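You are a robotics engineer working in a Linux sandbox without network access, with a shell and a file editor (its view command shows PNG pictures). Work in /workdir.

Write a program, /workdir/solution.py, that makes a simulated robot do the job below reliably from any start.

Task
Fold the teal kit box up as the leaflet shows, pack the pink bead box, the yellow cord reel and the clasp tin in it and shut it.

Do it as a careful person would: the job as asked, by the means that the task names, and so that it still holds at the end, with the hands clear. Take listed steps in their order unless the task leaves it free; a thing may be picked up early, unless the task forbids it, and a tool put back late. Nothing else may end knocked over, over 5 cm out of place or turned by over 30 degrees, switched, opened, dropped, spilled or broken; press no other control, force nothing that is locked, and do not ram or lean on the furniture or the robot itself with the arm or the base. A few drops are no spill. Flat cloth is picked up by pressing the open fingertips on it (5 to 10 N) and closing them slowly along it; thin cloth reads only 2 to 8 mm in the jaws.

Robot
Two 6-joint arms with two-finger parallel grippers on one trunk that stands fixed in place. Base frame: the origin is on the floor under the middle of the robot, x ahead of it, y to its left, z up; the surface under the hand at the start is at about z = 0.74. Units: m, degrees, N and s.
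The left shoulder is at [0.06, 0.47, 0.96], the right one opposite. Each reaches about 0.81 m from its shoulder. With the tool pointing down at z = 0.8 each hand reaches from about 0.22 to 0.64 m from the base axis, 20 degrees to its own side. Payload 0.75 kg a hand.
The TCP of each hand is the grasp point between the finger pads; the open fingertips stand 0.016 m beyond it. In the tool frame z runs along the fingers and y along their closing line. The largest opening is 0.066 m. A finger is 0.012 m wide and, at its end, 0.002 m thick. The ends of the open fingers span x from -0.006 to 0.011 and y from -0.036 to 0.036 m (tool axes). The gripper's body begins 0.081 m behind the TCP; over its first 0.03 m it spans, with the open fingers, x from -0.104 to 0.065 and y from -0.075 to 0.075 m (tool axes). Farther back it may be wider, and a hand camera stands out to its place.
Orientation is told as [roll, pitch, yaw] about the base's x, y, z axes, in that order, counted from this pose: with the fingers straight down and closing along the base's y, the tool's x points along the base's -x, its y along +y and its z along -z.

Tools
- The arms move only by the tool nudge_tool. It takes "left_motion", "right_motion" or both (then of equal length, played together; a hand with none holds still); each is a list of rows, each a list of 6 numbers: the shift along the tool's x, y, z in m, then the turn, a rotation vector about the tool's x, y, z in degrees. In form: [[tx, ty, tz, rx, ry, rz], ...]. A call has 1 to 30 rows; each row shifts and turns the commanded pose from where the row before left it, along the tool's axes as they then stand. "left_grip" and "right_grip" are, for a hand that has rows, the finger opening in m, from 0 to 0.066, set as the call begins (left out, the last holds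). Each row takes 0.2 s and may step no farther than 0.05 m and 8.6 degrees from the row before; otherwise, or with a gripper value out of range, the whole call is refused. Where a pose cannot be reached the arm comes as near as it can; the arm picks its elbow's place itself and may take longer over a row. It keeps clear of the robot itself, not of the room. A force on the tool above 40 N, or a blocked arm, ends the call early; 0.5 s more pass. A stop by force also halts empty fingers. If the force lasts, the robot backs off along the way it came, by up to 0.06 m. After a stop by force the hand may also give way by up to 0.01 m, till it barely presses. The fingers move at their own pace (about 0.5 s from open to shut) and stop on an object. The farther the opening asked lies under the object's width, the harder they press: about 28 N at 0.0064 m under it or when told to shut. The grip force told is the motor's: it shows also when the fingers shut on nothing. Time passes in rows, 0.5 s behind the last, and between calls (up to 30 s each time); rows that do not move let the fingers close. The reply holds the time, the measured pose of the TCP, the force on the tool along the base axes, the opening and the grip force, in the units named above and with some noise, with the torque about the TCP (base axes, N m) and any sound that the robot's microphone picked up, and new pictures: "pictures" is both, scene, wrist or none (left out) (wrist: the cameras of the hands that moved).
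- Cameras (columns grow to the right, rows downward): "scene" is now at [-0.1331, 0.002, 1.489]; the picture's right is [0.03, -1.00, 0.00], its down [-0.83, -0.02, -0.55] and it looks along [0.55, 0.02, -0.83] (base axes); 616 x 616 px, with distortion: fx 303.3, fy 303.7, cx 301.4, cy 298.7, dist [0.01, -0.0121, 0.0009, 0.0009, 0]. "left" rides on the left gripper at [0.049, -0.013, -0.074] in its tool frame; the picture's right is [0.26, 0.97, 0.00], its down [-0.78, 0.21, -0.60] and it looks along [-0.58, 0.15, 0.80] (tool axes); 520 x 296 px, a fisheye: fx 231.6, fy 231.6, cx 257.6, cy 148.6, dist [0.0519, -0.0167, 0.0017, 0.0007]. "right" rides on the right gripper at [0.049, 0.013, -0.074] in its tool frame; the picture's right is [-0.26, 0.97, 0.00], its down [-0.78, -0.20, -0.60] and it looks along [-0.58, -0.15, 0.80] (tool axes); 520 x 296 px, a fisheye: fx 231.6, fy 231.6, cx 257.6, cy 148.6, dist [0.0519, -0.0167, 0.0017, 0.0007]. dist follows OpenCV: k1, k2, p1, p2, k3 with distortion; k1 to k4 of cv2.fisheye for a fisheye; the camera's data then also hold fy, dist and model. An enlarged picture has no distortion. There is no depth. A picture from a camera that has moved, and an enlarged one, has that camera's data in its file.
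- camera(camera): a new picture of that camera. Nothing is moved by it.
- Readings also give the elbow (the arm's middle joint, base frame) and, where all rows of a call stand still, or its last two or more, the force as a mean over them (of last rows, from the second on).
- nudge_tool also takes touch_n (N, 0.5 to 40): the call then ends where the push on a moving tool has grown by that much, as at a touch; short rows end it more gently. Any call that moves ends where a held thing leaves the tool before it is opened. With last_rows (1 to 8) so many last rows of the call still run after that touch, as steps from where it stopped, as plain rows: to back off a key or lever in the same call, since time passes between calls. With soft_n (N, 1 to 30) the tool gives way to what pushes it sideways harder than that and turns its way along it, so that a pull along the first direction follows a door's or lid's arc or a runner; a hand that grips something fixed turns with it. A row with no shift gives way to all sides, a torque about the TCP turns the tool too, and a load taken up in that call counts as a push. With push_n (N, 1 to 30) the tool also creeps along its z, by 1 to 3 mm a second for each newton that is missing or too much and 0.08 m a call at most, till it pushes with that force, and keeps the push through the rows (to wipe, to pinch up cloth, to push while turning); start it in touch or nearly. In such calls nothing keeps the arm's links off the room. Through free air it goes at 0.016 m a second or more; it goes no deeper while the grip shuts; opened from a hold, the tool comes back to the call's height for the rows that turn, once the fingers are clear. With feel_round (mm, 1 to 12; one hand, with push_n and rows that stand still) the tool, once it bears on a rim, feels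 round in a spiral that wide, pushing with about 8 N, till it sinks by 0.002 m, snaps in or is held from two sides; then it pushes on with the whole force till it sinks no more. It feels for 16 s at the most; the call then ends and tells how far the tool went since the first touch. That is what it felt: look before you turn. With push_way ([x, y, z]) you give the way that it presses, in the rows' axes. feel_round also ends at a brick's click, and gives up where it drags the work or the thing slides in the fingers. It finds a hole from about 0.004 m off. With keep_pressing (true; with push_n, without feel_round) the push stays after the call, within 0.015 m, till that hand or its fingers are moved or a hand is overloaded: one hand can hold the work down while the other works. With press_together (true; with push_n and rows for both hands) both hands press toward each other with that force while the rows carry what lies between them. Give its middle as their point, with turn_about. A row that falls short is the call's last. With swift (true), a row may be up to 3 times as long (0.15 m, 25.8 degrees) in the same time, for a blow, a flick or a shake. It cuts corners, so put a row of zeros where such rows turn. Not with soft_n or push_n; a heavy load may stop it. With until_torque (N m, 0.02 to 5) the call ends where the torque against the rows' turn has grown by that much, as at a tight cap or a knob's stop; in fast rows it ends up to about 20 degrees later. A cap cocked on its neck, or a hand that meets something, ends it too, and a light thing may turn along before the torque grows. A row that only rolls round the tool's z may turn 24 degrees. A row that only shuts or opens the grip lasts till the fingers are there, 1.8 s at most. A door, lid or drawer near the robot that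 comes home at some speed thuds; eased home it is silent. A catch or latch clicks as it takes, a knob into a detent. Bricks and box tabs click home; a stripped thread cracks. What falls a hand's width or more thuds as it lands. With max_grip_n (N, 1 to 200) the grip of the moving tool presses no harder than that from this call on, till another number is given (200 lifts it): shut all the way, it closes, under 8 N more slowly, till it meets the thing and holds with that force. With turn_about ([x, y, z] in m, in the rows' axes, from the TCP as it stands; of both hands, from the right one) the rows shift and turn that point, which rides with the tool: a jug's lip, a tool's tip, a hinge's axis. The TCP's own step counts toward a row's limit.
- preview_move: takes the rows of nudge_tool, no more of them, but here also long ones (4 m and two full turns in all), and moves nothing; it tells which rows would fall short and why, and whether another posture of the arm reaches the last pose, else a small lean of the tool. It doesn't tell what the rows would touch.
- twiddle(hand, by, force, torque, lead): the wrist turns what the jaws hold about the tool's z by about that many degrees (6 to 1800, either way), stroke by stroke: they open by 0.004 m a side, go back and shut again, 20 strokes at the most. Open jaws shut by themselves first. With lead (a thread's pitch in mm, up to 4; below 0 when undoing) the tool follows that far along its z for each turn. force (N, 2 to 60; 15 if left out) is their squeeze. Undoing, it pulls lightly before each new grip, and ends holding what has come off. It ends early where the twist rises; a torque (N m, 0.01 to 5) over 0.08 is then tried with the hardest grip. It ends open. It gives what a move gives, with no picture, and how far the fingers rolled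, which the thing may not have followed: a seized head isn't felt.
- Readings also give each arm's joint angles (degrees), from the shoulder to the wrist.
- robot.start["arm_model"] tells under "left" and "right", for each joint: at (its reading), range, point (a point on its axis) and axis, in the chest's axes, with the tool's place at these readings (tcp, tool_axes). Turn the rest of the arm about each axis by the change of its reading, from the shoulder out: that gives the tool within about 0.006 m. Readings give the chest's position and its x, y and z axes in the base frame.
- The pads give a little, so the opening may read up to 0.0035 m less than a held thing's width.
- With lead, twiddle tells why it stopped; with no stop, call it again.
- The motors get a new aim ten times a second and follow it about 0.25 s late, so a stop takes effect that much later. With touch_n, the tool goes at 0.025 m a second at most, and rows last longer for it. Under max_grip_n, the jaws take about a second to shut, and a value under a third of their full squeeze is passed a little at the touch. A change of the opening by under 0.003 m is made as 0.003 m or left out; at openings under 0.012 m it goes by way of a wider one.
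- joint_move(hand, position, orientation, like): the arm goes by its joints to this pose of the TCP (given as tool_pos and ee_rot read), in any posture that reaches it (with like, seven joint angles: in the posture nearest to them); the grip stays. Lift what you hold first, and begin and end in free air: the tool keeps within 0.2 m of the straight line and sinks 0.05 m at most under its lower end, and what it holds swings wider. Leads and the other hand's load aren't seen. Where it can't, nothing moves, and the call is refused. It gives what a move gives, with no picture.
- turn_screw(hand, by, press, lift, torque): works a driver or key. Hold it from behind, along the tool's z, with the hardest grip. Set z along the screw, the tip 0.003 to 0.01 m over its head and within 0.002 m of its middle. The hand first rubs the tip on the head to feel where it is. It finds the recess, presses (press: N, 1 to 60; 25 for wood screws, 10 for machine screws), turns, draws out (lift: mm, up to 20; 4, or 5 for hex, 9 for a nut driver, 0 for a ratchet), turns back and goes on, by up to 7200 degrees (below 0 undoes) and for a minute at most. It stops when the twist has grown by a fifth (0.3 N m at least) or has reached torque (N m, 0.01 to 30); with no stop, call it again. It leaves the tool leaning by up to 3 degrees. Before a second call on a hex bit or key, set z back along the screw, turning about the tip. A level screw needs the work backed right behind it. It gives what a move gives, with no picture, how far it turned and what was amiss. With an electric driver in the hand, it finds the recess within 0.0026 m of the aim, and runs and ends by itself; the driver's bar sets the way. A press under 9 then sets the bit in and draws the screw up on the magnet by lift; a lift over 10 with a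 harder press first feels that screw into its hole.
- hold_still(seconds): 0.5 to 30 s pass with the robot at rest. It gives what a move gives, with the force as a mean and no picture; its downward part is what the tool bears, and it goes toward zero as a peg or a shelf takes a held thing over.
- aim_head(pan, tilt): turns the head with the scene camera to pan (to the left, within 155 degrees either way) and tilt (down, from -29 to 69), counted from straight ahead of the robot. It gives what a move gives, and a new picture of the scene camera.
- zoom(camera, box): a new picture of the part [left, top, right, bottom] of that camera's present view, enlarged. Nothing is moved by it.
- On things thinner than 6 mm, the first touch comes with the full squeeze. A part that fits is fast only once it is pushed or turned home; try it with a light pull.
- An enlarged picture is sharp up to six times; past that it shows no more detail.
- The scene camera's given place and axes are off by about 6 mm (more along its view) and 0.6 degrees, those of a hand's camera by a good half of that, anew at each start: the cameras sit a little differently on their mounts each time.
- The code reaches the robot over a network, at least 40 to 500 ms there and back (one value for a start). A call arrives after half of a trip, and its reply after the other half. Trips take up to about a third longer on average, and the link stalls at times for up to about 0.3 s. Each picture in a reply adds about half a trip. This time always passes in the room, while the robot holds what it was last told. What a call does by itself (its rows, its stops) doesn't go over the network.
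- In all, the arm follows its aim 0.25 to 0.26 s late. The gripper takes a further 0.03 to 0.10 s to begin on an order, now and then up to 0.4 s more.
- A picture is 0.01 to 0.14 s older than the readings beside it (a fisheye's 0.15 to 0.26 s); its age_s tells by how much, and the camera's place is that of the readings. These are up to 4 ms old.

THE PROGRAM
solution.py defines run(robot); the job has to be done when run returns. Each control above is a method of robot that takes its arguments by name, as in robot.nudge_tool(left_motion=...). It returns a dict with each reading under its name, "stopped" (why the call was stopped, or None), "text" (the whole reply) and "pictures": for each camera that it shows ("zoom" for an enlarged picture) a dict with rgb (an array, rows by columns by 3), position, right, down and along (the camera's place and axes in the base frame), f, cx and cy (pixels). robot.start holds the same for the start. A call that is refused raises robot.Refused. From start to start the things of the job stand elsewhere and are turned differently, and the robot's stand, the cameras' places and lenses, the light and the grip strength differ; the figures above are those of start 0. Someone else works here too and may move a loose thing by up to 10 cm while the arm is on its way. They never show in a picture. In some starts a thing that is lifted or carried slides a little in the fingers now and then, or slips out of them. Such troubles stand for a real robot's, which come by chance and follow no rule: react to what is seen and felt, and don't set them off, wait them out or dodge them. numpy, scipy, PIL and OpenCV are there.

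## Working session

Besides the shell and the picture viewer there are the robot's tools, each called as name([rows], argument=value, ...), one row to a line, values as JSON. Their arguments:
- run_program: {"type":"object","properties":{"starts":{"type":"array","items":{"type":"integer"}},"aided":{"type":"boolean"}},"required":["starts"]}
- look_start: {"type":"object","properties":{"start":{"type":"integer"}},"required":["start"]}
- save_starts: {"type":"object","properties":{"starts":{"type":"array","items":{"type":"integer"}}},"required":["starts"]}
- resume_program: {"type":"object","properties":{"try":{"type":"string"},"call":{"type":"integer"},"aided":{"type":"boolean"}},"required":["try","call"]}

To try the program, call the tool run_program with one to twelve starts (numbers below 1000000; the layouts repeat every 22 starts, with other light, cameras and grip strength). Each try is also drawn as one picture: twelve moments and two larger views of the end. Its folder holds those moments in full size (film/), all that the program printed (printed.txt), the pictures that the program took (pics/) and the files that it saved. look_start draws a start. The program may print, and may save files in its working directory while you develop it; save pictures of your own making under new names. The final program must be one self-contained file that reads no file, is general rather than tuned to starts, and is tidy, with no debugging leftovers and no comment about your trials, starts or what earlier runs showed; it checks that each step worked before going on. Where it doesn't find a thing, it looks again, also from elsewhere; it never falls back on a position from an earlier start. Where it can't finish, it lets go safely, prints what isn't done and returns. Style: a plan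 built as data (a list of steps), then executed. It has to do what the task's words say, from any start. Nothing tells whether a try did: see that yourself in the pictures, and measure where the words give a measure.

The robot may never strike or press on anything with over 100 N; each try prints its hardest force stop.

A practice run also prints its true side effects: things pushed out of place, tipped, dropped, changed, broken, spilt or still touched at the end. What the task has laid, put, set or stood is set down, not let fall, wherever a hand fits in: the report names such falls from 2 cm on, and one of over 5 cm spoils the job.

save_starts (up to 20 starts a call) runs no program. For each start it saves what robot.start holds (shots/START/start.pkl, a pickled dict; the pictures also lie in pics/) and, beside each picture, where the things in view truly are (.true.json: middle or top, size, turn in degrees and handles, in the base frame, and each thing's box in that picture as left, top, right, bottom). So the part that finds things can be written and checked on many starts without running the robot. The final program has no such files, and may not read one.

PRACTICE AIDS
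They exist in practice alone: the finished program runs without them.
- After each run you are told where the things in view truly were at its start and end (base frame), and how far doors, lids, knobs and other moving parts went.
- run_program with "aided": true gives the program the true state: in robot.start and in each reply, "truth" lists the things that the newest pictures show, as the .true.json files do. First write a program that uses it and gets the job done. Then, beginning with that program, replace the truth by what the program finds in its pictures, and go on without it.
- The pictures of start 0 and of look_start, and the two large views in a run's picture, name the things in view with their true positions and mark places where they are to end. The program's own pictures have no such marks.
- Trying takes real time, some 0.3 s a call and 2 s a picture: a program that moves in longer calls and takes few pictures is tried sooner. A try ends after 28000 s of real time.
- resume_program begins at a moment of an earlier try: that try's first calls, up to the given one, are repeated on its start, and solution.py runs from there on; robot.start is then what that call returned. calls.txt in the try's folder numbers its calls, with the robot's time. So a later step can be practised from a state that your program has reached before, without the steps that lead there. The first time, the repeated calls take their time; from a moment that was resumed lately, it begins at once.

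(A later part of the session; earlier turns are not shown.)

View /workdir/tmp/a.png

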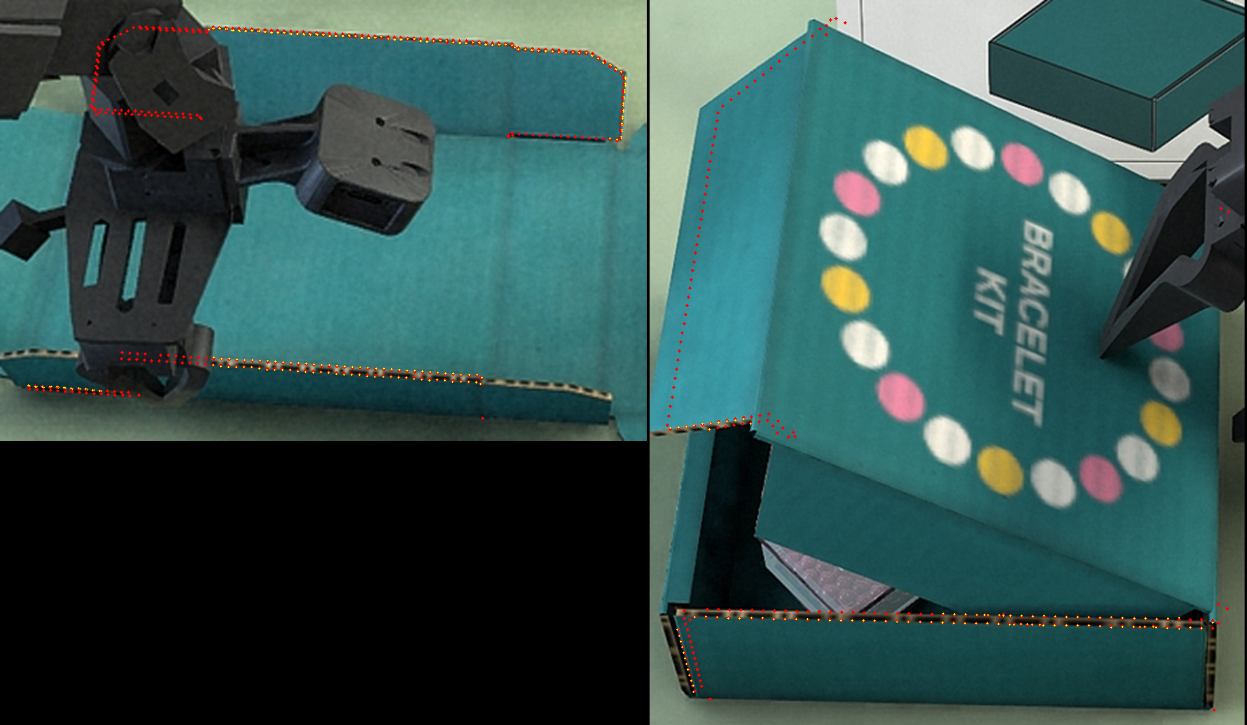

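```bash
cd /workdir && wc -l dev3/p*.py && cat solution.py && cat dev3/p1_core.py
```

```text
  289 dev3/p1_core.py
  149 dev3/p2_card.py
  190 dev3/p3_sight.py
   89 dev3/p4_eyes.py
  224 dev3/p5_job.py
  433 dev3/p6_fold.py
  181 dev3/p7_pack.py
   43 dev3/p8_plan.py
 1598 total
import sys; sys.path.insert(0,'/workdir/dev3')
import dbg
def run(robot):
    dbg.W.ATTEMPTS=1; dbg.verbose(['back wall','lid','lid flap','left lid wing','right lid wing'])
    dbg.main(robot)
import contextlib
import functools
import itertools

import cv2
import numpy as np
from scipy import ndimage
from scipy.signal import fftconvolve
from scipy.spatial.transform import Rotation

TABLE = 740.0
UP = np.array([0.0, 0.0, 1.0])
DOWN_POSE = np.diag([-1.0, 1.0, -1.0])
FLANGE = np.array([[0.0, 0.0, 1.0], [0.0, 1.0, 0.0], [-1.0, 0.0, 0.0]])
UPPER_ARM, FOREARM, HAND = np.array([60.0, 0.0, 300.0]), 300.0, 200.0
JOINT_LOW = np.array([-170.0, -100.0, 6.0, -170.0, 8.0, -170.0])
JOINT_HIGH = np.array([170.0, 68.0, 175.0, 170.0, 123.0, 170.0])
STIFFNESS = np.array([2.6, 4.3, 4.2, 0.57, 1.4, 0.3])
SAG = np.array([0.0, 3.3, 1.5, 4.0, 2.7, 0.0])
SLACK = np.array([0.0, 0.2, 0.05, 0.0, 0.0, 0.0])
FRICTION = np.array([0.17, 0.22, 0.2, 0.12, 0.2, 0.12])
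FRICTION_GAIN = np.array([0.0, 0.53, 0.4, 0.0, 0.0, 0.0])
TIP_X, TIP_Z, OPEN = 4.0, 16.0, 66.0


class Trouble(Exception):
    """A step cannot go on as planned."""


def sin(deg):
    return np.sin(np.radians(deg))


def cos(deg):
    return np.cos(np.radians(deg))


def atan(y, x):
    return np.degrees(np.arctan2(y, x))


def unit(v):
    v = np.asarray(v, float)
    return v / np.linalg.norm(v)


def rx(deg):
    c, s = cos(deg), sin(deg)
    return np.array([[1, 0, 0], [0, c, -s], [0, s, c]])


def ry(deg):
    c, s = cos(deg), sin(deg)
    return np.array([[c, 0, s], [0, 1, 0], [-s, 0, c]])


def rz(deg):
    c, s = cos(deg), sin(deg)
    return np.array([[c, -s, 0], [s, c, 0], [0, 0, 1]])


def turn_of(vector):
    return Rotation.from_rotvec(vector, degrees=True).as_matrix()


def vector_of(matrix):
    return Rotation.from_matrix(matrix).as_rotvec(degrees=True)


def tool_axes(along, closing):
    z = unit(along)
    y = unit(closing - z * (closing @ z))
    return np.column_stack([np.cross(y, z), y, z])


def tip_pose(point, axes, side=0.0):
    """The tool's pose that puts a fingertip, `side` mm along the closing line, at `point`."""
    return point - axes @ [TIP_X, side, TIP_Z], axes


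def between(a, b, shift, turn):
    """Poses from a (left out) to b in steps of at most `shift` mm and `turn` degrees."""
    swing = vector_of(a[1].T @ b[1])
    n = int(max(np.linalg.norm(b[0] - a[0]) / shift, np.linalg.norm(swing) / turn)) + 1
    return [(a[0] + (b[0] - a[0]) * k / n, a[1] @ turn_of(swing * k / n)) for k in range(1, n + 1)]


def rows_along(poses):
    return [np.r_[a[1].T @ (b[0] - a[0]) / 1000, vector_of(a[1].T @ b[1])].tolist() for a, b in zip(poses, poses[1:])]


class Arm:
    """Kinematics of one arm, its calibration, and how its soft joints trail their command."""

    def __init__(self, name):
        self.name = name
        self.sign = 1.0 if name == "right" else -1.0
        self.shoulder = np.array([60.0, -470.0 * self.sign, 960.0])
        self.cal = np.zeros(18)
        self.way = np.zeros(6)
        self.bias = np.zeros(6)
        self.pressing = None

    def chain(self, q):
        upper = rz(self.sign * q[0]) @ ry(q[1])
        fore = upper @ ry(q[2] - 90)
        rolled = fore @ rx(self.sign * q[3])
        hand = rolled @ ry(q[4]) @ rx(self.sign * q[5])
        elbow = self.shoulder + upper @ UPPER_ARM
        wrist = elbow + fore[:, 0] * FOREARM
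        axes = [self.sign * UP, upper[:, 1], upper[:, 1], self.sign * fore[:, 0], rolled[:, 1], self.sign * hand[:, 0]]
        points = [self.shoulder, self.shoulder, elbow, wrist, wrist, wrist]
        return (wrist + hand[:, 0] * HAND, hand @ FLANGE), np.array(axes), np.array(points)

    def forward(self, q):
        return self.chain(q)[0]

    def inverse(self, pose):
        d = pose[0] - HAND * pose[1][:, 2] - self.shoulder
        span, upper = np.linalg.norm(d), np.linalg.norm(UPPER_ARM)
        if span >= upper + FOREARM:
            raise Trouble(f"a pose is out of the {self.name} arm's reach")
        heading, slope = atan(d[1], d[0]), atan(d[2], np.hypot(d[0], d[1]))
        rise = slope + np.degrees(np.arccos((upper**2 + span**2 - FOREARM**2) / (2 * upper * span)))
        fall = np.degrees(np.arccos((FOREARM**2 + span**2 - upper**2) / (2 * FOREARM * span))) - slope
        lean = atan(UPPER_ARM[2], UPPER_ARM[0]) - rise
        m = (rz(heading) @ ry(fall)).T @ pose[1] @ FLANGE.T
        bend = np.degrees(np.arccos(np.clip(m[0, 0], -1, 1)))
        return np.array([self.sign * heading, lean, fall - lean + 90, self.sign * atan(m[1, 0], -m[2, 0]),
                         bend, self.sign * atan(m[0, 1], m[0, 2])])

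    def read(self, reply):
        self.told = (1000 * np.array(reply[self.name + "_tool_pos"]),
                     Rotation.from_euler("xyz", reply[self.name + "_ee_rot"], degrees=True).as_matrix() @ DOWN_POSE)
        self.q = np.delete(reply[self.name + "_joint angles"], 2)
        self.force = np.array(reply[self.name + "_wrist_force"])
        self.opening = 1000 * reply[self.name + "_opening"]
        try:
            finer = self.inverse(self.told)
        except Trouble:
            return
        if abs(finer - self.q).max() < 2:
            self.q = finer

    def pose(self, q=None, cal=None):
        """Where the tool truly is at these joint readings."""
        cal = self.cal if cal is None else cal
        p, axes = self.forward((self.q if q is None else q) + cal[:6])
        tilt = turn_of(cal[15:18])
        return self.shoulder + cal[12:15] + tilt @ (p - self.shoulder), tilt @ axes

    def solve(self, pose):
        """The joint readings at which the tool truly has this pose."""
        tilt = turn_of(self.cal[15:18])
        p = self.shoulder + (pose[0] - self.shoulder - self.cal[12:15]) @ tilt
        q = self.inverse((p, tilt.T @ pose[1])) - self.cal[:6]
        if (q < JOINT_LOW).any() or (q > JOINT_HIGH).any():
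            raise Trouble(f"a pose lies beyond the {self.name} arm's joint limits {q.round()}")
        return q

    def tip(self, side=0.0):
        p, axes = self.pose()
        return p + axes @ [TIP_X, side, TIP_Z]

    def torques(self, q, force, offset=(0.0, 0.0, 0.0)):
        """Joint torques (N m) with which a point of the tool exerts a force."""
        (p, tool), axes, points = self.chain(q)
        return np.cross(axes, p + tool @ offset - points) @ force / 1000

    def aim(self, q, force=None):
        """The command that brings the joints to q, the fingertips pressing with `force`."""
        step = q - self.goal
        moved = abs(step) > 0.05
        self.way = np.where(moved, np.sign(step), self.way)
        self.goal = np.where(moved, q, self.goal)
        load = SAG * self.torques(q, UP, (0.0, 0.0, -0.7 * HAND))
        if force is not None:
            load += self.torques(q, force, (TIP_X, 0, TIP_Z)) / STIFFNESS
        return q + SLACK + load + self.way * (FRICTION + FRICTION_GAIN * abs(load)) + self.bias


class Rig:
    """Both arms, moved through true poses (mm, base frame)."""

    def __init__(self, robot):
        self.robot = robot
        self.arms = {name: Arm(name) for name in ("left", "right")}
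        self.squeezes = 0
        self.take(robot.start)
        for arm in self.arms.values():
            self.forget(arm)

    def take(self, reply):
        self.reply = reply
        self.squeezes += "would meet the robot's body" in reply["text"]
        for arm in self.arms.values():
            arm.read(reply)
        return reply

    @staticmethod
    def forget(arm):
        arm.goal, arm.way, arm.bias = arm.q.copy(), np.zeros(6), np.zeros(6)
        arm.command = arm.forward(arm.aim(arm.q, -arm.force[2] * UP))

    def travel(self, arm, pose):
        """A free move by the joints, after which the commanded pose is known exactly."""
        arm.goal, arm.bias, arm.pressing = arm.q.copy(), np.zeros(6), None
        q = arm.aim(arm.solve(pose))
        p, axes = arm.forward(q)
        angles = Rotation.from_matrix(axes @ DOWN_POSE).as_euler("xyz", degrees=True)
        try:
            self.take(self.robot.joint_move(hand=arm.name, position=(p / 1000).tolist(), orientation=angles.tolist(),
                                            like=np.insert(q, 2, 0.0).tolist()))
        except self.robot.Refused as refusal:
            self.forget(arm)
            raise Trouble(str(refusal)) from refusal
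        arm.command = p, axes
        if self.reply["stopped"]:
            self.forget(arm)
            raise Trouble(self.reply["stopped"])

    def send(self, arm, commands, grip=None, **options):
        """Plays commanded joint angles as rows; returns why it was stopped, if it was."""
        poses = [arm.command]
        for q in commands:
            poses += between(poses[-1], arm.forward(q), 48, 8.4)
        rows = rows_along(poses)
        if grip is not None:
            options[arm.name + "_grip"] = float(np.clip(grip, 0, OPEN)) / 1000
        for first in range(0, len(rows), 30):
            self.take(self.robot.nudge_tool(**{arm.name + "_motion": rows[first:first + 30]}, **options))
            if self.reply["stopped"]:
                self.forget(arm)
                return self.reply["stopped"]
            if "out of reach" in self.reply["text"]:
                self.forget(arm)
                return "the arm fell short of a pose"
        arm.command = poses[-1]

    def move(self, arm, poses, step=20.0, turn=7.0, force=None, rest=1, laden=False, **options):
        """Leads the tool through true poses, in rows of `step` mm and `turn` degrees."""
        path = [arm.pose(arm.goal)]
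        for pose in poses:
            path += between(path[-1], pose, step, turn)
        joints = [arm.solve(pose) for pose in path[1:]]
        arm.pressing = None if force is None else (joints[-1], force)
        for _ in range(3):
            commands = [arm.aim(q, force) for q in joints]
            stop = self.send(arm, commands + commands[-1:] * rest, **options)
            if not stop:
                return
            if laden or "left the tool" not in stop:
                break
            for other in self.arms.values():
                if other is not arm and other.pressing:
                    self.forget(other)
                    self.send(other, [other.aim(*other.pressing)] * 2)
            joints = joints[int(np.argmin([np.linalg.norm(q - arm.q) for q in joints])):]
            if force is None and arm.opening > 50:
                self.travel(arm, arm.pose(joints[0]))
        raise Trouble(stop)

    def slide(self, paths, push):
        """Leads both tools along their paths together, each pressing down on what it drags."""
        commands, ends = {}, {arm: arm.tip() + path[-1][0] - path[0][0] for arm, path in paths.items()}
        for arm, path in paths.items():
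            force = push * (0.3 * unit(path[-1][0] - path[0][0]) - UP)
            commands[arm] = [arm.forward(arm.aim(arm.solve(pose), force)) for pose in path[1:] + path[-1:] * 2]
        for _ in range(3):
            rows = {arm.name + "_motion": rows_along([arm.command] + poses) for arm, poses in commands.items()}
            if self.take(self.robot.nudge_tool(**rows))["stopped"]:
                raise Trouble(self.reply["stopped"])
            for arm in paths:
                arm.command = place, axes = commands[arm][-1]
                behind = np.clip(ends[arm] - arm.tip(), -10, 10) * [1, 1, 0]
                commands[arm] = [(place + part * behind, axes) for part in (0.5, 1, 1)]

    def settle(self, arm, pose, **options):
        """Goes to a pose and trims away what the joints' friction and give leave."""
        self.move(arm, [pose], **options)
        target = arm.solve(pose)
        for _ in range(2):
            now = arm.pose()
            if np.linalg.norm((now[0] - pose[0]) * [1, 1, 0.6]) < 1.2 and np.linalg.norm(vector_of(now[1].T @ pose[1])) < 0.6:
                break
            error = target - arm.q
            arm.bias += error * np.where(error * arm.way > 0, 0.9, 0.3)
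            arm.goal = arm.q.copy()
            self.send(arm, [arm.aim(target, options.get("force"))] * 2)
```

```bash
cd /workdir && cat dev3/p2_card.py dev3/p3_sight.py
```

```text
THICK = 3.0
HALF, SIDE, WALL, TOP, INNER, LID, WING, FLAP = 86.6, 53.2, 52.9, 6.8, 57.7, 163.2, 44.4, 45.0


def both_halves(half):
    return half + [(-x, y) for x, y in half[::-1]]


# name: parent, a point of its crease, the way from there to its free edge, its outline in the flat blank.
# The box's X runs across it, away from the robot, and its Y toward the front wall.
PANELS = {
    "floor": (None, (0, 0), (0, 1), both_halves([(86.6, -86.6), (86.6, 86.6)])),
    "front wall": ("floor", (0, 86.6), (0, 1), both_halves([(87.3, 86.6), (87.3, 139.5)])),
    "wall top": ("front wall", (0, 139.5), (0, 1), both_halves([(84, 139.5), (84, 146.3)])),
    "inner wall": ("wall top", (0, 146.3), (0, 1),
                   both_halves([(84, 146.3), (81, 197.2), (63, 197.2), (61.5, 200.4), (32.5, 200.4), (31, 197.2)])),
    "back wall": ("floor", (0, -86.6), (0, -1), both_halves([(87.3, -86.6), (87.3, -139.8)])),
    "lid": ("back wall", (0, -139.8), (0, -1), both_halves([(82, -139.8), (82, -303)])),
    "flap": ("lid", (0, -303), (0, -1), both_halves([(77.5, -303), (65, -348)])),
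}
ENDS = {1: "far", -1: "near"}
for way, end in ENDS.items():
    for part, (parent, crease, outward, outline) in {
        "side": ("floor", (86.6, 0), (1, 0), [(86.6, -83.2), (139.8, -83.2), (139.8, 83.2), (86.6, 83.2)]),
        "front ear": (end + " side", (113, 83.2), (0, 1),
                      [(89.5, 83.2), (89.5, 142.7), (126.5, 142.7), (137.6, 123.5), (137.6, 83.2)]),
        "back ear": (end + " side", (113, -83.2), (0, -1),
                     [(89.5, -83.2), (89.5, -142.7), (126.5, -142.7), (137.6, -123.5), (137.6, -83.2)]),
        "wing": ("lid", (82, -236), (1, 0), [(82, -145.6), (89.5, -147.2), (96.5, -151.3), (108, -163.5),
                                             (116.5, -176.5), (126.4, -194), (126.4, -278), (82, -296.4)]),
    }.items():
        PANELS[f"{end} {part}"] = (parent, (way * crease[0], crease[1]), (way * outward[0], outward[1]),
                                    [(way * x, y) for x, y in outline])
NAMES = list(PANELS)
SLOTS = [[(way * 29.5, 78), (way * 66, 78), (way * 66, 82.6), (way * 29.5, 82.6)] for way in ENDS]


def carried(panel):
    """The numbers of a panel and of all that turn with it."""
    return [NAMES.index(panel)] + [index for name in NAMES if PANELS[name][0] == panel for index in carried(name)]


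class Blank:
    """The die-cut shape: which panel lies at a point of the flat blank, and points along its cut edges."""
    CORNER, CELL = np.array([-150.0, -360.0]), 0.25

    def __init__(self):
        self.chart = np.full((2300, 1200), -1, np.int16)
        outlines = [(index, index, np.array(panel[3])) for index, panel in enumerate(PANELS.values())]
        outlines += [(0, -1, np.array(slot)) for slot in SLOTS]
        for _, label, outline in outlines:
            cv2.fillPoly(self.chart, [np.int32((outline - self.CORNER) / self.CELL)], label)
        rows = []
        for index, _, outline in outlines:
            for a, b in zip(outline, np.roll(outline, -1, 0)):
                along, count = unit(b - a), int(np.linalg.norm(b - a) / 3.5)
                across = 0.6 * np.array([along[1], -along[0]])
                for point in a + np.outer((np.arange(count) + 0.5) / max(count, 1), b - a):
                    if sorted(self.panel_at(np.array([point + across, point - across]))) == [-1, index]:
                        rows += [[index, *point, z, *along, 0] for z in (0, THICK)]
        rows = np.array(rows)
        self.owner, self.points, self.along = rows[:, 0].astype(int), rows[:, 1:4], rows[:, 4:]

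    def panel_at(self, points):
        cell = np.clip((points[:, :2] - self.CORNER) / self.CELL, 0, [1199, 2299]).astype(int)
        return self.chart[cell[:, 1], cell[:, 0]]


class Box:
    """The box as it stands: x, y and turn of its floor, then the angle of every crease."""
    blank = Blank()

    def __init__(self, state):
        self.state = np.array(state, float)
        self.middle, self.turn = np.r_[self.state[:2], TABLE], self.state[2]
        self.axes = rz(self.turn) * [np.copysign(1, cos(self.turn)), 1, 1]
        turns, shifts = [self.axes], [self.middle]
        for name in NAMES[1:]:
            parent, crease, outward, _ = PANELS[name]
            index, pivot = NAMES.index(parent), np.array([*crease, THICK / 2])
            fold = rx(outward[1] * self[name]) if outward[1] else ry(-outward[0] * self[name])
            shifts.append(shifts[index] + turns[index] @ (pivot - fold @ pivot))
            turns.append(turns[index] @ fold)
        self.turns, self.shifts = np.array(turns), np.array(shifts)

    def __getitem__(self, name):
        return self.state[2 + NAMES.index(name)]

    def folded(self, angles):
        state = self.state.copy()
        for name, angle in angles.items():
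            state[2 + NAMES.index(name)] = angle
        return Box(state)

    def placed(self, x, y, turn):
        return Box(np.r_[x, y, turn, self.state[3:]])

    def at(self, x, y, z):
        return self.middle + self.axes @ [x, y, z]

    def way(self, x, y, z=0.0):
        return self.axes @ unit([x, y, z])

    def local(self, points):
        return (points - self.middle) @ self.axes

    def carry(self, owner, points):
        """Where points of the flat blank now are."""
        return np.einsum("nij,nj->ni", self.turns[owner], points) + self.shifts[owner]

    def outlines(self):
        return [np.insert(np.array(panel[3]), 2, THICK / 2, 1) @ turn.T + shift
                for panel, turn, shift in zip(PANELS.values(), self.turns, self.shifts)]

    def cast(self, eye, rays):
        """For each ray: how far it goes to the card, and whether it meets a teal face there."""
        reach, teal = np.full(len(rays), np.inf), np.zeros(len(rays), bool)
        for index, (turn, shift) in enumerate(zip(self.turns, self.shifts)):
            origin, way = (eye - shift) @ turn, rays @ turn
            rate = np.where(abs(way[:, 2]) < 1e-3, 1e-3, way[:, 2])
            depths = np.sort([-origin[2] / rate, (THICK - origin[2]) / rate], 0)
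            entry, leave = (self.blank.panel_at(origin + way * depth[:, None]) for depth in depths)
            depth = np.where(entry == index, depths[0], depths.mean(0))
            hit = ((entry == index) | (leave == index)) & (depth > 0) & (depth < reach)
            reach[hit], teal[hit] = depth[hit], entry[hit] >= 0
        return reach, teal

    def borders(self, view, pose, panels=None):
        """The points of cut edges where a view should show teal end, and the way out of the teal in its pixels."""
        blank = self.blank
        chosen = np.arange(len(blank.owner)) if panels is None else np.flatnonzero(np.isin(blank.owner, panels))
        points = self.carry(blank.owner[chosen], blank.points[chosen])
        shown = view.holds(view.pixels(points, pose))
        chosen, points = chosen[shown], points[shown]
        rays = points - pose[0]
        depth = np.linalg.norm(rays, axis=1)
        across = np.cross(rays, self.carry(blank.owner[chosen], blank.points[chosen] + blank.along[chosen]) - points)
        steep = np.linalg.norm(across, axis=1) / depth
        across *= (1.1 / view.focal[0] / np.maximum(steep, 1e-3))[:, None]
        reach, teal = (a.reshape(2, -1) for a in self.cast(pose[0], np.r_[rays + across, rays - across] / np.r_[depth, depth][:, None]))
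        good = (teal[0] != teal[1]) & (reach.min(0) > depth - 8) & (steep > 0.3)
        out = view.pixels(points + across * np.where(teal[0], -1, 1)[:, None], pose) - view.pixels(points, pose)
        along = view.pixels(self.carry(blank.owner[chosen], blank.points[chosen] + blank.along[chosen]), pose)
        normal = (along - view.pixels(points, pose)) @ [[0, 1], [-1, 0]]
        normal *= (np.sign((normal * out).sum(1)) / np.maximum(np.linalg.norm(normal, axis=1), 1e-6))[:, None]
        return chosen[good], normal[good]

    def pixels(self, view, pose, chosen):
        return view.pixels(self.carry(self.blank.owner[chosen], self.blank.points[chosen]), pose)
CELL = 2.0
GROUND = np.stack(np.meshgrid(np.arange(100, 900, CELL), np.arange(-760, 760, CELL), [0.0], indexing="ij"), -1)[:, :, 0]
ITEMS = {"pink bead box": (70.0, 48.0, 20.0), "yellow cord reel": (50.0, 50.0, 19.0), "clasp tin": (46.0, 46.0, 18.0)}


class View:
    """A picture and the pose of its camera."""

    def __init__(self, picture):
        self.rgb = cv2.GaussianBlur(np.asarray(picture["rgb"], np.float32), (0, 0), 0.6)
        axes = np.column_stack([picture[key] for key in ("right", "down", "along")])
        self.pose = 1000 * np.array(picture["position"]), Rotation.from_matrix(axes).as_matrix()
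        self.focal = np.array([picture["f"], picture.get("fy", picture["f"])])
        self.centre = np.array([picture["cx"], picture["cy"]])
        self.fisheye = picture["dist"] if picture.get("model") == "fisheye" else None
        self.teal = np.maximum(self.rgb[..., 1] - 1.15 * self.rgb[..., 0], -5)

    def pixels(self, points, pose=None):
        eye, axes = pose or self.pose
        seen = (points - eye) @ axes
        if self.fisheye is None:
            return self.centre + self.focal * seen[..., :2] / np.maximum(seen[..., 2:], 1)
        off = np.maximum(np.hypot(seen[..., 0], seen[..., 1]), 1e-6)
        angle = np.minimum(np.arctan2(off, seen[..., 2]), 1.5)
        angle = angle * np.polyval(np.r_[self.fisheye[::-1], 1], angle**2)
        return self.centre + self.focal * seen[..., :2] * (angle / off)[..., None]

    def holds(self, pixels):
        return ((pixels > 3) & (pixels < np.array(self.teal.shape[::-1]) - 4)).all(-1)

    @staticmethod
    def sample(image, pixels):
        return cv2.remap(image, np.float32(pixels), None, cv2.INTER_LINEAR, borderMode=cv2.BORDER_REPLICATE)

    def drops(self, pixels, normals, reach):
        """How steeply the teal fades at steps of half a pixel along each normal."""
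        steps = np.arange(-reach - 1, reach + 1.1, 0.5)
        profile = self.sample(self.teal, pixels[:, None] + steps[:, None] * normals[:, None])
        return steps[2:-2], (profile[:, :-4] - profile[:, 4:]) / (np.maximum(profile[:, :-4], 0) + 12)

    def edges(self, pixels, normals, reach):
        """The nearest place along each normal where teal ends, and whether there is one."""
        steps, drop = self.drops(pixels, normals, reach)
        rows = np.arange(len(pixels))
        best = np.argmax(np.minimum(drop, 0.45) * (1 - 0.4 * abs(steps) / reach), 1)
        near = np.clip(best[:, None] + np.arange(-5, 6), 0, len(steps) - 1)
        profile = self.sample(self.teal, pixels[:, None] + steps[near][..., None] * normals[:, None])
        fall = np.maximum(-np.diff(profile), 0) ** 3 + 1e-9
        offset = (fall * (steps[near][:, 1:] - 0.25)).sum(1) / fall.sum(1)
        return pixels + offset[:, None] * normals, (drop[rows, best] > 0.28) & (profile.max(1) > 14)

    def from_above(self, height):
        """The picture laid on the ground grid, as masks of what it shows there."""
        pixels = self.pixels(GROUND + (TABLE + height) * UP)
        red, green, blue = np.moveaxis(self.sample(self.rgb, pixels) * self.holds(pixels)[..., None], -1, 0) + 1
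        tint, warmth, teal = np.sqrt(red * blue) / green, red / blue, (red < 0.64 * np.minimum(green, blue * 1.1)) & (green > 20)
        greenish = (abs(tint - 0.86) < 0.07) & (abs(warmth - 1.03) < 0.2) & (green > 70)
        if greenish.sum() < 200:
            return dict.fromkeys(("teal", "table", "yellow", "other", "pink"), np.zeros_like(teal))
        tint, warmth = tint / np.median(tint[greenish]), warmth / np.median(warmth[greenish])
        light = green / np.median(green[greenish])
        lit = light > 0.38
        yellow = lit & (warmth > 1.5) & (tint < 1)
        return {"teal": teal, "table": (light > 0.2) & (abs(tint - 1) < 0.07) & (abs(warmth - 1) < 0.3), "yellow": yellow,
                "other": lit & (tint > 1.075) | yellow, "pink": lit & (tint > 1.25)}


def align(views, setting, start, spread, reaches, panels=None):
    """Tunes the numbers from which `setting` makes a box and the views' poses, till its cut edges lie on theirs.

    Returns the numbers and the share of each view's expected edges that fit."""
    numbers, blank = np.array(start, float), Box.blank
    for reach in reaches:
        box, poses = setting(numbers)
        matches, expected = [], []
        for view, pose in zip(views, poses):
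            chosen, normals = box.borders(view, pose, panels)
            expected.append(max(len(chosen), 1))
            found, good = view.edges(box.pixels(view, pose, chosen), normals, reach) if len(chosen) else (normals, [])
            matches.append((chosen[good], normals[good], found[good]))

        def misses(values):
            moved, places = setting(values)
            points = moved.carry(blank.owner, blank.points)
            return np.concatenate([((view.pixels(points[chosen], place) - found) * normals).sum(1)
                                   for view, place, (chosen, normals, found) in zip(views, places, matches)])

        miss = misses(numbers)
        slopes = np.column_stack([(misses(numbers + step) - miss) / 0.02 for step in 0.02 * np.eye(len(numbers))])
        change = np.zeros(len(numbers))
        for scale in np.geomspace(reach, max(0.2 * reach, 0.7), 5):
            weights = 0.2 / (1 + ((miss + slopes @ change) / scale) ** 2) ** 2
            firmness = slopes.T @ (slopes * weights[:, None]) + np.diag(1 / spread**2)
            change = -np.linalg.solve(firmness, slopes.T @ (weights * miss) + (numbers - start) / spread**2)
        numbers += change
    fits = np.split(abs(miss + slopes @ change) < 1.3, np.cumsum([len(match[0]) for match in matches])[:-1])
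    return numbers, np.array([fit.sum() for fit in fits]) / expected


def agreement(box, views, panels):
    """How well these panels' edges lie on edges in the views."""
    total = 0.0
    for view in views:
        chosen, normals = box.borders(view, view.pose, panels)
        if len(chosen):
            total += (np.clip(view.drops(box.pixels(view, view.pose, chosen), normals, 2)[1].max(1), 0, 0.5) - 0.12).sum()
    return total


def shadow(box, eye):
    """The cells of the ground grid that the box covers, seen from `eye`."""
    mask = np.zeros(GROUND.shape[:2], np.uint8)
    for outline in box.outlines():
        spots = eye + (outline - eye) * (TABLE - eye[2]) / (outline[:, 2:] - eye[2])
        cv2.fillPoly(mask, [np.int32(np.round((spots - GROUND[0, 0])[:, 1::-1] / CELL))], 1)
    return mask


def largest(mask):
    _, labels, stats, _ = cv2.connectedComponentsWithStats(np.uint8(mask))
    return labels == 1 + np.argmax(np.r_[stats[1:, cv2.CC_STAT_AREA], 0])


def shown(box, view, panel):
    """The share of a panel's cut edges that a view shows where they should be."""
    chosen, normals = box.borders(view, view.pose, [NAMES.index(panel)])
    return view.edges(box.pixels(view, view.pose, chosen), normals, 4)[1].mean() if len(chosen) else 0.0


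def locate(boxes, view):
    """Of boxes that differ in turn and folding, the one that covers the teal in the view best, in that place."""
    ground = view.from_above(0)
    votes = np.float32(ground["teal"]) - ground["table"] - 0.5 * ground["other"]
    best = 0.0, None
    for box in boxes:
        mask = shadow(box.placed(450, 0, box.turn), view.pose[0])
        score = fftconvolve(votes, mask[::-1, ::-1], "same")
        peak = np.unravel_index(np.argmax(score), score.shape)
        if score[peak] > max(best[0], 0.35 * mask.sum()):
            best = score[peak], box.placed(*(GROUND[peak][:2] - CELL - [50, 0]), box.turn)
    if not best[0]:
        raise Trouble("the box is not in view")
    return best[1]


def footprint(name, turn, margin):
    """The cells that a thing covers, with a margin round it, about its middle."""
    length, width, _ = ITEMS[name]
    x, y, _ = np.moveaxis((GROUND[:61, :61] - GROUND[30, 30]) @ rz(turn), -1, 0)
    return (np.hypot(x, y) if length == width else np.maximum(abs(x) - (length - width) / 2, abs(y))) < width / 2 + margin


def share(mask, shape):
    """For every cell: how much of the shape, laid about that cell, the mask fills."""
    return cv2.filter2D(np.float32(mask), -1, np.float32(shape) / shape.sum(), borderType=cv2.BORDER_CONSTANT)


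def find_items(view):
    """The middle and the turn of each thing to pack whose top the view shows, with free ground round it."""
    tops, ground, found, eye = view.from_above(19.5), view.from_above(0), {}, view.pose[0]
    steep = np.linalg.norm((GROUND - eye)[..., :2], axis=2) < 1.5 * (eye[2] - TABLE)
    free = tops["table"] | tops["teal"] | ground["table"] | ground["teal"]
    solid = cv2.morphologyEx(np.uint8(tops["other"]), cv2.MORPH_CLOSE, np.ones((4, 4))) > 0
    yellow, pink = (share(tops[colour], footprint("clasp tin", 0, 0)) for colour in ("yellow", "pink"))
    for name, coloured, best in (("yellow cord reel", yellow > 0.35, 1.4),
                                 ("pink bead box", (pink > 0.08) & (yellow < 0.1), 1.45),
                                 ("clasp tin", (pink < 0.04) & (yellow < 0.1), 1.72)):
        taken = False
        for turn in range(0, 180, 4 if ITEMS[name][0] > ITEMS[name][1] else 180):
            rim = footprint(name, turn, 7) & ~footprint(name, turn, 1)
            score = (share(solid, footprint(name, turn, -1)) + share(free, rim)) * (coloured & steep)
            if score.max() > best:
                best, peak = score.max(), np.unravel_index(np.argmax(score), score.shape)
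                found[name] = GROUND[peak] + TABLE * UP, float(turn)
                taken = share(score == best, footprint(name, turn, 5)) > 1e-4
        solid, free = solid > taken, free | taken
    return found


def table_bounds(view):
    """The table's near edge straight ahead, the leaflet's foot beyond it, and the foot's two ends."""
    ground = view.from_above(0)
    free = largest(cv2.morphologyEx(np.uint8(ground["table"] | ground["teal"]), cv2.MORPH_CLOSE, np.ones((3, 3))))
    x, y = GROUND[:, 0, 0], GROUND[0, :, 1]
    near = np.percentile(x[free[:, abs(y) < 220].argmax(0)], 75)
    leaflet = largest(ground["other"] & ((x > near + 200) & (x < near + 440))[:, None] & (abs(y) < 420))
    if not leaflet.any():
        return near, x[-1], (0, 0)
    foot = np.percentile(x[leaflet.argmax(0)][leaflet.any(0)], 20)
    return near, foot, y[leaflet[x < foot + 30].any(0)][[0, -1]]
```

```bash
cd /workdir && cat dev3/p4_eyes.py dev3/p5_job.py
```

```text
def corrected(pose, change):
    return pose[0] + pose[1] @ change[:3], pose[1] @ turn_of(change[3:])


class Eyes:
    """The cameras and their calibration."""

    def __init__(self, rig):
        self.rig, self.robot = rig, rig.robot
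        self.wide = View(self.robot.aim_head(pan=0, tilt=54)["pictures"]["scene"])
        self.head = np.zeros(6)
        self.lenses = {arm: View(self.robot.start["pictures"][arm.name]) for arm in rig.arms.values()}
        self.mounts = {arm: ((lens.pose[0] - arm.told[0]) @ arm.told[1], arm.told[1].T @ lens.pose[1])
                       for arm, lens in self.lenses.items()}

    def hand_camera(self, arm, q=None, cal=None):
        cal = arm.cal if cal is None else cal
        place, axes = arm.pose(q, cal)
        return corrected((place + axes @ self.mounts[arm][0], axes @ self.mounts[arm][1]), cal[6:12])

    def scene(self, points, margin=8):
        """An enlarged picture from the head that takes in these points."""
        pixels, size = self.wide.pixels(np.array(points)), len(self.wide.teal)
        half = min(np.ptp(pixels, axis=0).max() / 2 + margin, size / 2)
        middle = np.clip((pixels.min(0) + pixels.max(0)) / 2, half, size - half)
        frame = [int(v) for v in np.r_[middle - half, middle + half]]
        view = View(self.robot.zoom(camera="scene", box=frame)["pictures"]["zoom"])
        view.pose = corrected(view.pose, self.head)
        return view

    def table(self):
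        return self.scene([[x, y, TABLE] for x in (260, 760) for y in (-600, 600)], 0)

    def wrist(self, arm):
        view = View(self.robot.camera(camera=arm.name)["pictures"][arm.name])
        view.pose = self.hand_camera(arm)
        return view

    def calibrate(self, box, scene, shots):
        """Finds the errors of the arms and cameras from pictures (arm, joints, view) of the flat blank."""
        arms = list(self.rig.arms.values())

        def setting(numbers):
            cals = dict(zip(arms, numbers[9:].reshape(2, -1)))
            poses = [self.hand_camera(arm, q, cals[arm]) for arm, q, _ in shots]
            return box.placed(*numbers[:3]), [corrected(scene.pose, numbers[3:9])] + poses

        per_arm = np.repeat([1.0, 2.5, 2.5, 0.3, 4.0, 0.4], 3)
        spread = np.r_[20, 20, 2, 6, 6, 10, 0.6, 0.6, 0.6, per_arm, per_arm]
        start = np.r_[box.state[:3], np.zeros(42)]
        numbers, fits = align([scene] + [shot[2] for shot in shots], setting, start, spread, (40, 25, 14, 7, 4, 2.5))
        self.head = numbers[3:9]
        for arm, cal in zip(arms, numbers[9:].reshape(2, -1)):
            arm.cal = cal
        return box.placed(*numbers[:3]), fits

    def find_box(self, box, view, doubt, foldings=({},)):
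        """Searches a view for the box, turned by up to `doubt` degrees, then measures its place in a closer one."""
        rough = locate([box.folded(angles).placed(0, 0, box.turn + turn)
                        for turn in range(-doubt, doubt + 1, 8) for angles in foldings], view)
        view = self.scene(np.vstack(rough.outlines()))
        numbers = align([view], lambda place: (rough.placed(*place), [view.pose]), rough.state[:3],
                        np.array([20, 20, 5.0]), (20, 10, 5, 3))[0]
        return rough.placed(*numbers), view

    def track(self, box, moved, arm=None):
        """Measures the box anew. `moved` gives, for the panels that were worked on, the range their angle may be in."""
        views = [self.scene(np.vstack(box.outlines()), 12)] + ([self.wrist(arm)] if arm else [])
        poses = [view.pose for view in views]
        worked = [index for panel in moved for index in carried(panel)]
        still = [index for index in range(len(NAMES)) if index not in worked]
        place = align(views, lambda place: (box.placed(*place), poses), box.state[:3], np.array([15, 15, 3.0]),
                      (24, 12, 5), still)[0]
        box = box.placed(*place)
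        if moved:
            trials = itertools.product(*(np.arange(low, high + 1, 3.0) for low, high in moved.values()))
            box = max((box.folded(dict(zip(moved, angles))) for angles in trials),
                      key=lambda trial: agreement(trial, views, worked))

        def setting(numbers):
            return (box.placed(*numbers[:3]).folded(dict(zip(moved, numbers[9:]))),
                    poses[:1] + [corrected(pose, numbers[3:9]) for pose in poses[1:]])

        start = np.r_[place, np.zeros(6), [box[panel] for panel in moved]]
        spread = np.r_[5, 5, 2, 0.6, 0.6, 0.6, 0.15, 0.15, 0.15, [4.0] * len(moved)]
        numbers, fits = align(views, setting, start, spread, (11, 6, 3, 2))
        if fits.max() < 0.2:
            raise Trouble("the box is not where it was")
        return setting(numbers)[0]
LEAFLET_LEAN = 18.0
ASIDE = 90.0, 52.0  # the floor's distance toward the front wall's arm, before and after the front ears are in
ELBOW_ROOM = {1: (330, 163), 0: (358, 140), -1: (382, 124)}  # the floor's least distances from robot and leaflet
DRAG_SPOTS = (15, -245), (70, -180), (120, -120), (180, -60)  # where along the box two fingers may press to slide it
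HAND_POINTS = np.array([[4, -33, 16], [4, 33, 16], [-40, -78, -74], [-40, 78, -74], [25, -78, -74], [25, 78, -74],
                        [65, 0, -72], [-105, -25, -99], [-105, 25, -99], [-105, 0, -144], [0, 0, -230]], float)


def strain(arm, poses):
    """How awkward a run of poses is for an arm; infinite where it cannot be done."""
    try:
        joints = np.array([arm.solve(pose) for pose in poses])
    except Trouble:
        return np.inf
    roll = joints[:, 5]
    return abs(roll).max() + 5 * max(0, 25 - joints[:, 4].min()) + 300 * (abs(np.diff(roll)) > 150).any()


def raised(arm, pose, height):
    """A pose with its fingertips lifted to a height, drawn toward the shoulder as far as the reach demands."""
    lift = max(0, TABLE + height - min((pose[0] + pose[1] @ [TIP_X, side, TIP_Z])[2] for side in (-33, 33)))
    for back in (0, 15, 30, 60, 100):
        above = pose[0] + lift * UP + back * unit((arm.shoulder - pose[0]) * [1, 1, 0]), pose[1]
        if strain(arm, [above]) < np.inf:
            return above
    raise Trouble(f"the {arm.name} arm cannot reach over its work")


class Job:
    """What is known of the work, and the moves that all steps share."""

    def __init__(self, robot):
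        self.rig = Rig(robot)
        self.eyes = Eyes(self.rig)
        self.arms = list(self.rig.arms.values())
        self.box = Box(np.zeros(len(NAMES) + 2))
        self.near, self.foot, self.ends = None, np.inf, (0, 0)
        self.front_arm, self.back_arm = self.arms
        self.flat, self.items, self.laden = {}, {}, None

    def headroom(self):
        return max(125, np.vstack(self.box.outlines())[:, 2].max() - TABLE + 30)

    def room(self, pose):
        """How far a hand in this pose keeps from the leaflet."""
        x, y, z = (pose[0] + HAND_POINTS @ pose[1].T).T
        ahead = self.foot + (z - TABLE) * sin(LEAFLET_LEAN) / cos(LEAFLET_LEAN) - x
        return np.max([ahead, self.ends[0] - y, y - self.ends[1]], 0).min()

    def rise(self, arm):
        now = arm.pose(arm.goal)
        above = raised(arm, now, self.headroom())
        if above[0][2] > now[0][2] + 8:
            self.rig.move(arm, [above], step=25, rest=0)

    def hover(self, arm, pose):
        self.rise(arm)
        self.rig.travel(arm, raised(arm, pose, self.headroom()))

    def approach(self, arm, pose, grip):
        self.hover(arm, pose)
        self.rig.settle(arm, pose, grip=grip, max_grip_n=200)

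    def park(self, *arms):
        for arm in arms:
            aside = np.array([330, -470 * arm.sign, 1000])
            if np.linalg.norm(arm.pose()[0] - aside) > 30:
                self.rise(arm)
                self.rig.travel(arm, (aside, DOWN_POSE))

    def let_go(self):
        """Sets down what is carried, opens both hands and takes them out of the work."""
        if self.laden:
            arm, self.laden = self.laden, None
            place, axes = arm.pose(arm.goal)
            with contextlib.suppress(Trouble):
                self.rig.move(arm, [(place + (TABLE + 4 - arm.tip()[2]) * UP, axes)], step=8, touch_n=12)
        for arm in self.arms:
            with contextlib.suppress(Trouble):
                self.rig.forget(arm)
                self.rig.move(arm, [arm.pose()], rest=3, grip=arm.opening + 18, max_grip_n=200)
        for arm in sorted(self.arms, key=lambda arm: -arm.tip()[2]):
            with contextlib.suppress(Trouble):
                self.park(arm)

    def lookouts(self):
        """Views of the table: from the head with the arms aside, then from each hand at several places."""
        self.park(*self.arms)
        yield self.eyes.table()
        for arm in self.arms:
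            for x, y, heading in ((330, 400, 0), (480, 400, 0), (400, 220, 40), (340, 60, 60)):
                lookout = np.array([x, -y * arm.sign, 960]), rz(heading * arm.sign) @ DOWN_POSE
                if self.room(lookout) > 40:
                    self.rig.travel(arm, lookout)
                    yield self.eyes.wrist(arm)
            self.park(arm)

    def find_box(self, doubt=48, foldings=({},)):
        for view in self.lookouts():
            with contextlib.suppress(Trouble):
                self.box, closer = self.eyes.find_box(self.box, view, doubt, foldings)
                return closer
        raise Trouble("the box is nowhere to be seen")

    def notice(self, view, *names):
        """Notes where a view shows these things; returns those that it does not show."""
        found = find_items(view)
        self.items.update({name: found[name] for name in names if name in found})
        return [name for name in names if name not in found]

    def find_items(self, *names):
        for view in self.lookouts():
            names = self.notice(view, *names)
            if not names:
                return
        raise Trouble(f"the {names[0]} is nowhere to be seen")

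    def look(self, moved=None, arm=None):
        self.box = self.eyes.track(self.box, moved or {}, arm)

    def span(self, end):
        """How far ahead the box may lie for work at its far (1) or near (-1) end, or between."""
        behind, beyond = ELBOW_ROOM[end]
        low = max(behind + 5 * min(self.rig.squeezes, 3), self.near + 92)
        return low, max(low + 8, self.foot - beyond)

    def home(self, end=0, aside=None):
        """The place and turn in which the box is best worked on."""
        low, high = self.span(end)
        margin = min(8, (high - low) / 2)
        x = np.clip(394, low + margin, high - margin)
        aside = aside or ASIDE[int(min(self.box[f"{side} front ear"] for side in ENDS.values()) > 70)]
        side = -self.front_arm.sign
        return np.array([x, aside * side, self.box.turn + (270 - 90 * side - self.box.turn) % 360 - 180])

    def press(self, arm, pose, force, grip=OPEN):
        self.approach(arm, (pose[0] + 10 * UP, pose[1]), grip)
        self.rig.move(arm, [pose], step=4, rest=0)
        self.rig.move(arm, [pose], force=-force * UP)

    def hold(self, arm, y, lean):
        """Holds the box down with two open fingertips on its middle line, the hand leaning away from the floor."""
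        outward = self.box.way(0, np.sign(y))
        axes = max((tool_axes(-outward * sin(lean) - UP * cos(lean), self.box.way(way, 0)) for way in (1, -1)),
                   key=lambda axes: axes[:, 0] @ outward)
        self.press(arm, tip_pose(self.box.at(0, y, THICK), axes), 18)

    def drag_path(self, arm, points):
        """The cost and the poses of leading a fingertip along these points, as upright as the reach allows."""
        options, outs = [], [unit((point - arm.shoulder) * [1, 1, 0]) for point in points]
        for lean in (8, 18, 28, 38):
            poses = [tip_pose(point, tool_axes(out * sin(lean) - UP * cos(lean), np.cross(UP, out)))
                     for point, out in zip(points, outs)]
            cramped = max(0, max(290 + 2 * lean, self.near + 40) - min(point[0] for point in points))
            options.append((strain(arm, poses + [(place + 60 * UP, axes) for place, axes in poses]) + lean + cramped, poses))
        return min(options, key=lambda option: option[0])

    def lay(self, end=0, slack=1.0):
        """Slides the box home, under a finger of each hand; tells whether it had to."""
        for attempt in range(5):
            start, goal, (low, high) = self.box.state[:3], self.home(end), self.span(end)
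            if low <= start[0] <= high and (abs(goal - start) < slack * np.array([12, 10, 3]) * (1 + attempt / 2)).all():
                return attempt > 0
            count = min(28, 4 + int((abs(goal - start) / [7, 7, 1.5]).max()))
            boxes = [self.box.placed(*place) for place in np.linspace(start, goal, count)]
            options = [{arm: self.drag_path(arm, [box.at(0, y, THICK) for box in boxes])
                        for arm, y in zip((self.front_arm, self.back_arm), spots)}
                       for spots in DRAG_SPOTS[:1 if self.box["far side"] > 4 else None]]
            best = min(options, key=lambda option: sum(cost for cost, _ in option.values()))
            paths = {arm: path for arm, (_, path) in best.items()}
            self.park(self.back_arm)
            for arm, path in paths.items():
                self.press(arm, path[0], 12, 0)
            self.rig.slide(paths, 12)
            self.find_box()
        raise Trouble("the box does not slide into place")


def survey(job):
    job.park(*job.arms)
    job.near, job.foot, job.ends = table_bounds(job.eyes.table())
    scene = job.find_box(176)
    job.front_arm, job.back_arm = sorted(job.arms, key=lambda arm: arm.sign * job.box.way(0, 1)[1])
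    return scene


def viewpoints(job, arm, count):
    """Joint angles, as unlike each other as can be, at which a hand's camera sees much of the blank."""
    edge = job.box.carry(Box.blank.owner, Box.blank.points)[::12]
    joints = []
    for x, y, lean, spin in itertools.product((330, 390, 450), range(-60, 260, 60),
                                              ((0, 0), (32, 0), (-32, 0), (0, 32), (0, -32)), range(0, 360, 45)):
        pose = tip_pose(np.array([x, -y * arm.sign, TABLE + 95]), rx(lean[0]) @ ry(lean[1]) @ rz(spin) @ DOWN_POSE)
        if strain(arm, [pose]) > 150 or job.room(pose) < 70 or (pose[0] + HAND_POINTS @ pose[1].T)[:, 0].min() < 220:
            continue
        q, lens = arm.solve(pose), job.eyes.lenses[arm]
        camera = job.eyes.hand_camera(arm, q)
        seen = lens.holds(lens.pixels(edge, camera)) & (np.linalg.norm(edge - camera[0], axis=1) < 330)
        if q[1] < 58 and q[2] > 30 and q[4] > 22 and abs(q[3]) < 100 and seen.mean() > 0.4:
            joints.append(q)
    if not joints:
        raise Trouble(f"the {arm.name} hand cannot see the blank")
    chosen = joints[:1]
    for _ in range(count - 1):
        gaps = np.linalg.norm((np.array(joints)[:, None] - chosen) * [2, 2, 1.5, 1, 1.2, 0.6], axis=2).min(1)
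        chosen.append(joints[np.argmax(gaps)])
    return sorted(chosen, key=lambda q: q[5])


def calibrate(job):
    """Finds the blank, then measures the arms and cameras against it."""
    scene, shots = survey(job), []
    for arm in job.arms:
        for q in viewpoints(job, arm, 14):
            job.rig.travel(arm, arm.pose(q))
            shots.append((arm, arm.q, job.eyes.wrist(arm)))
        job.park(arm)
    before, _ = job.eyes.find_box(job.box, job.eyes.table(), 40)
    if (abs(before.state[:3] - job.box.state[:3]) > [3, 3, 1]).any():
        raise Trouble("the blank moved while it was being measured")
    job.box, fits = job.eyes.calibrate(job.box, scene, shots)
    if np.percentile(fits, 25) < 0.3:
        raise Trouble("the pictures of the blank do not agree")
    job.near, job.foot, job.ends = table_bounds(job.eyes.table())
```

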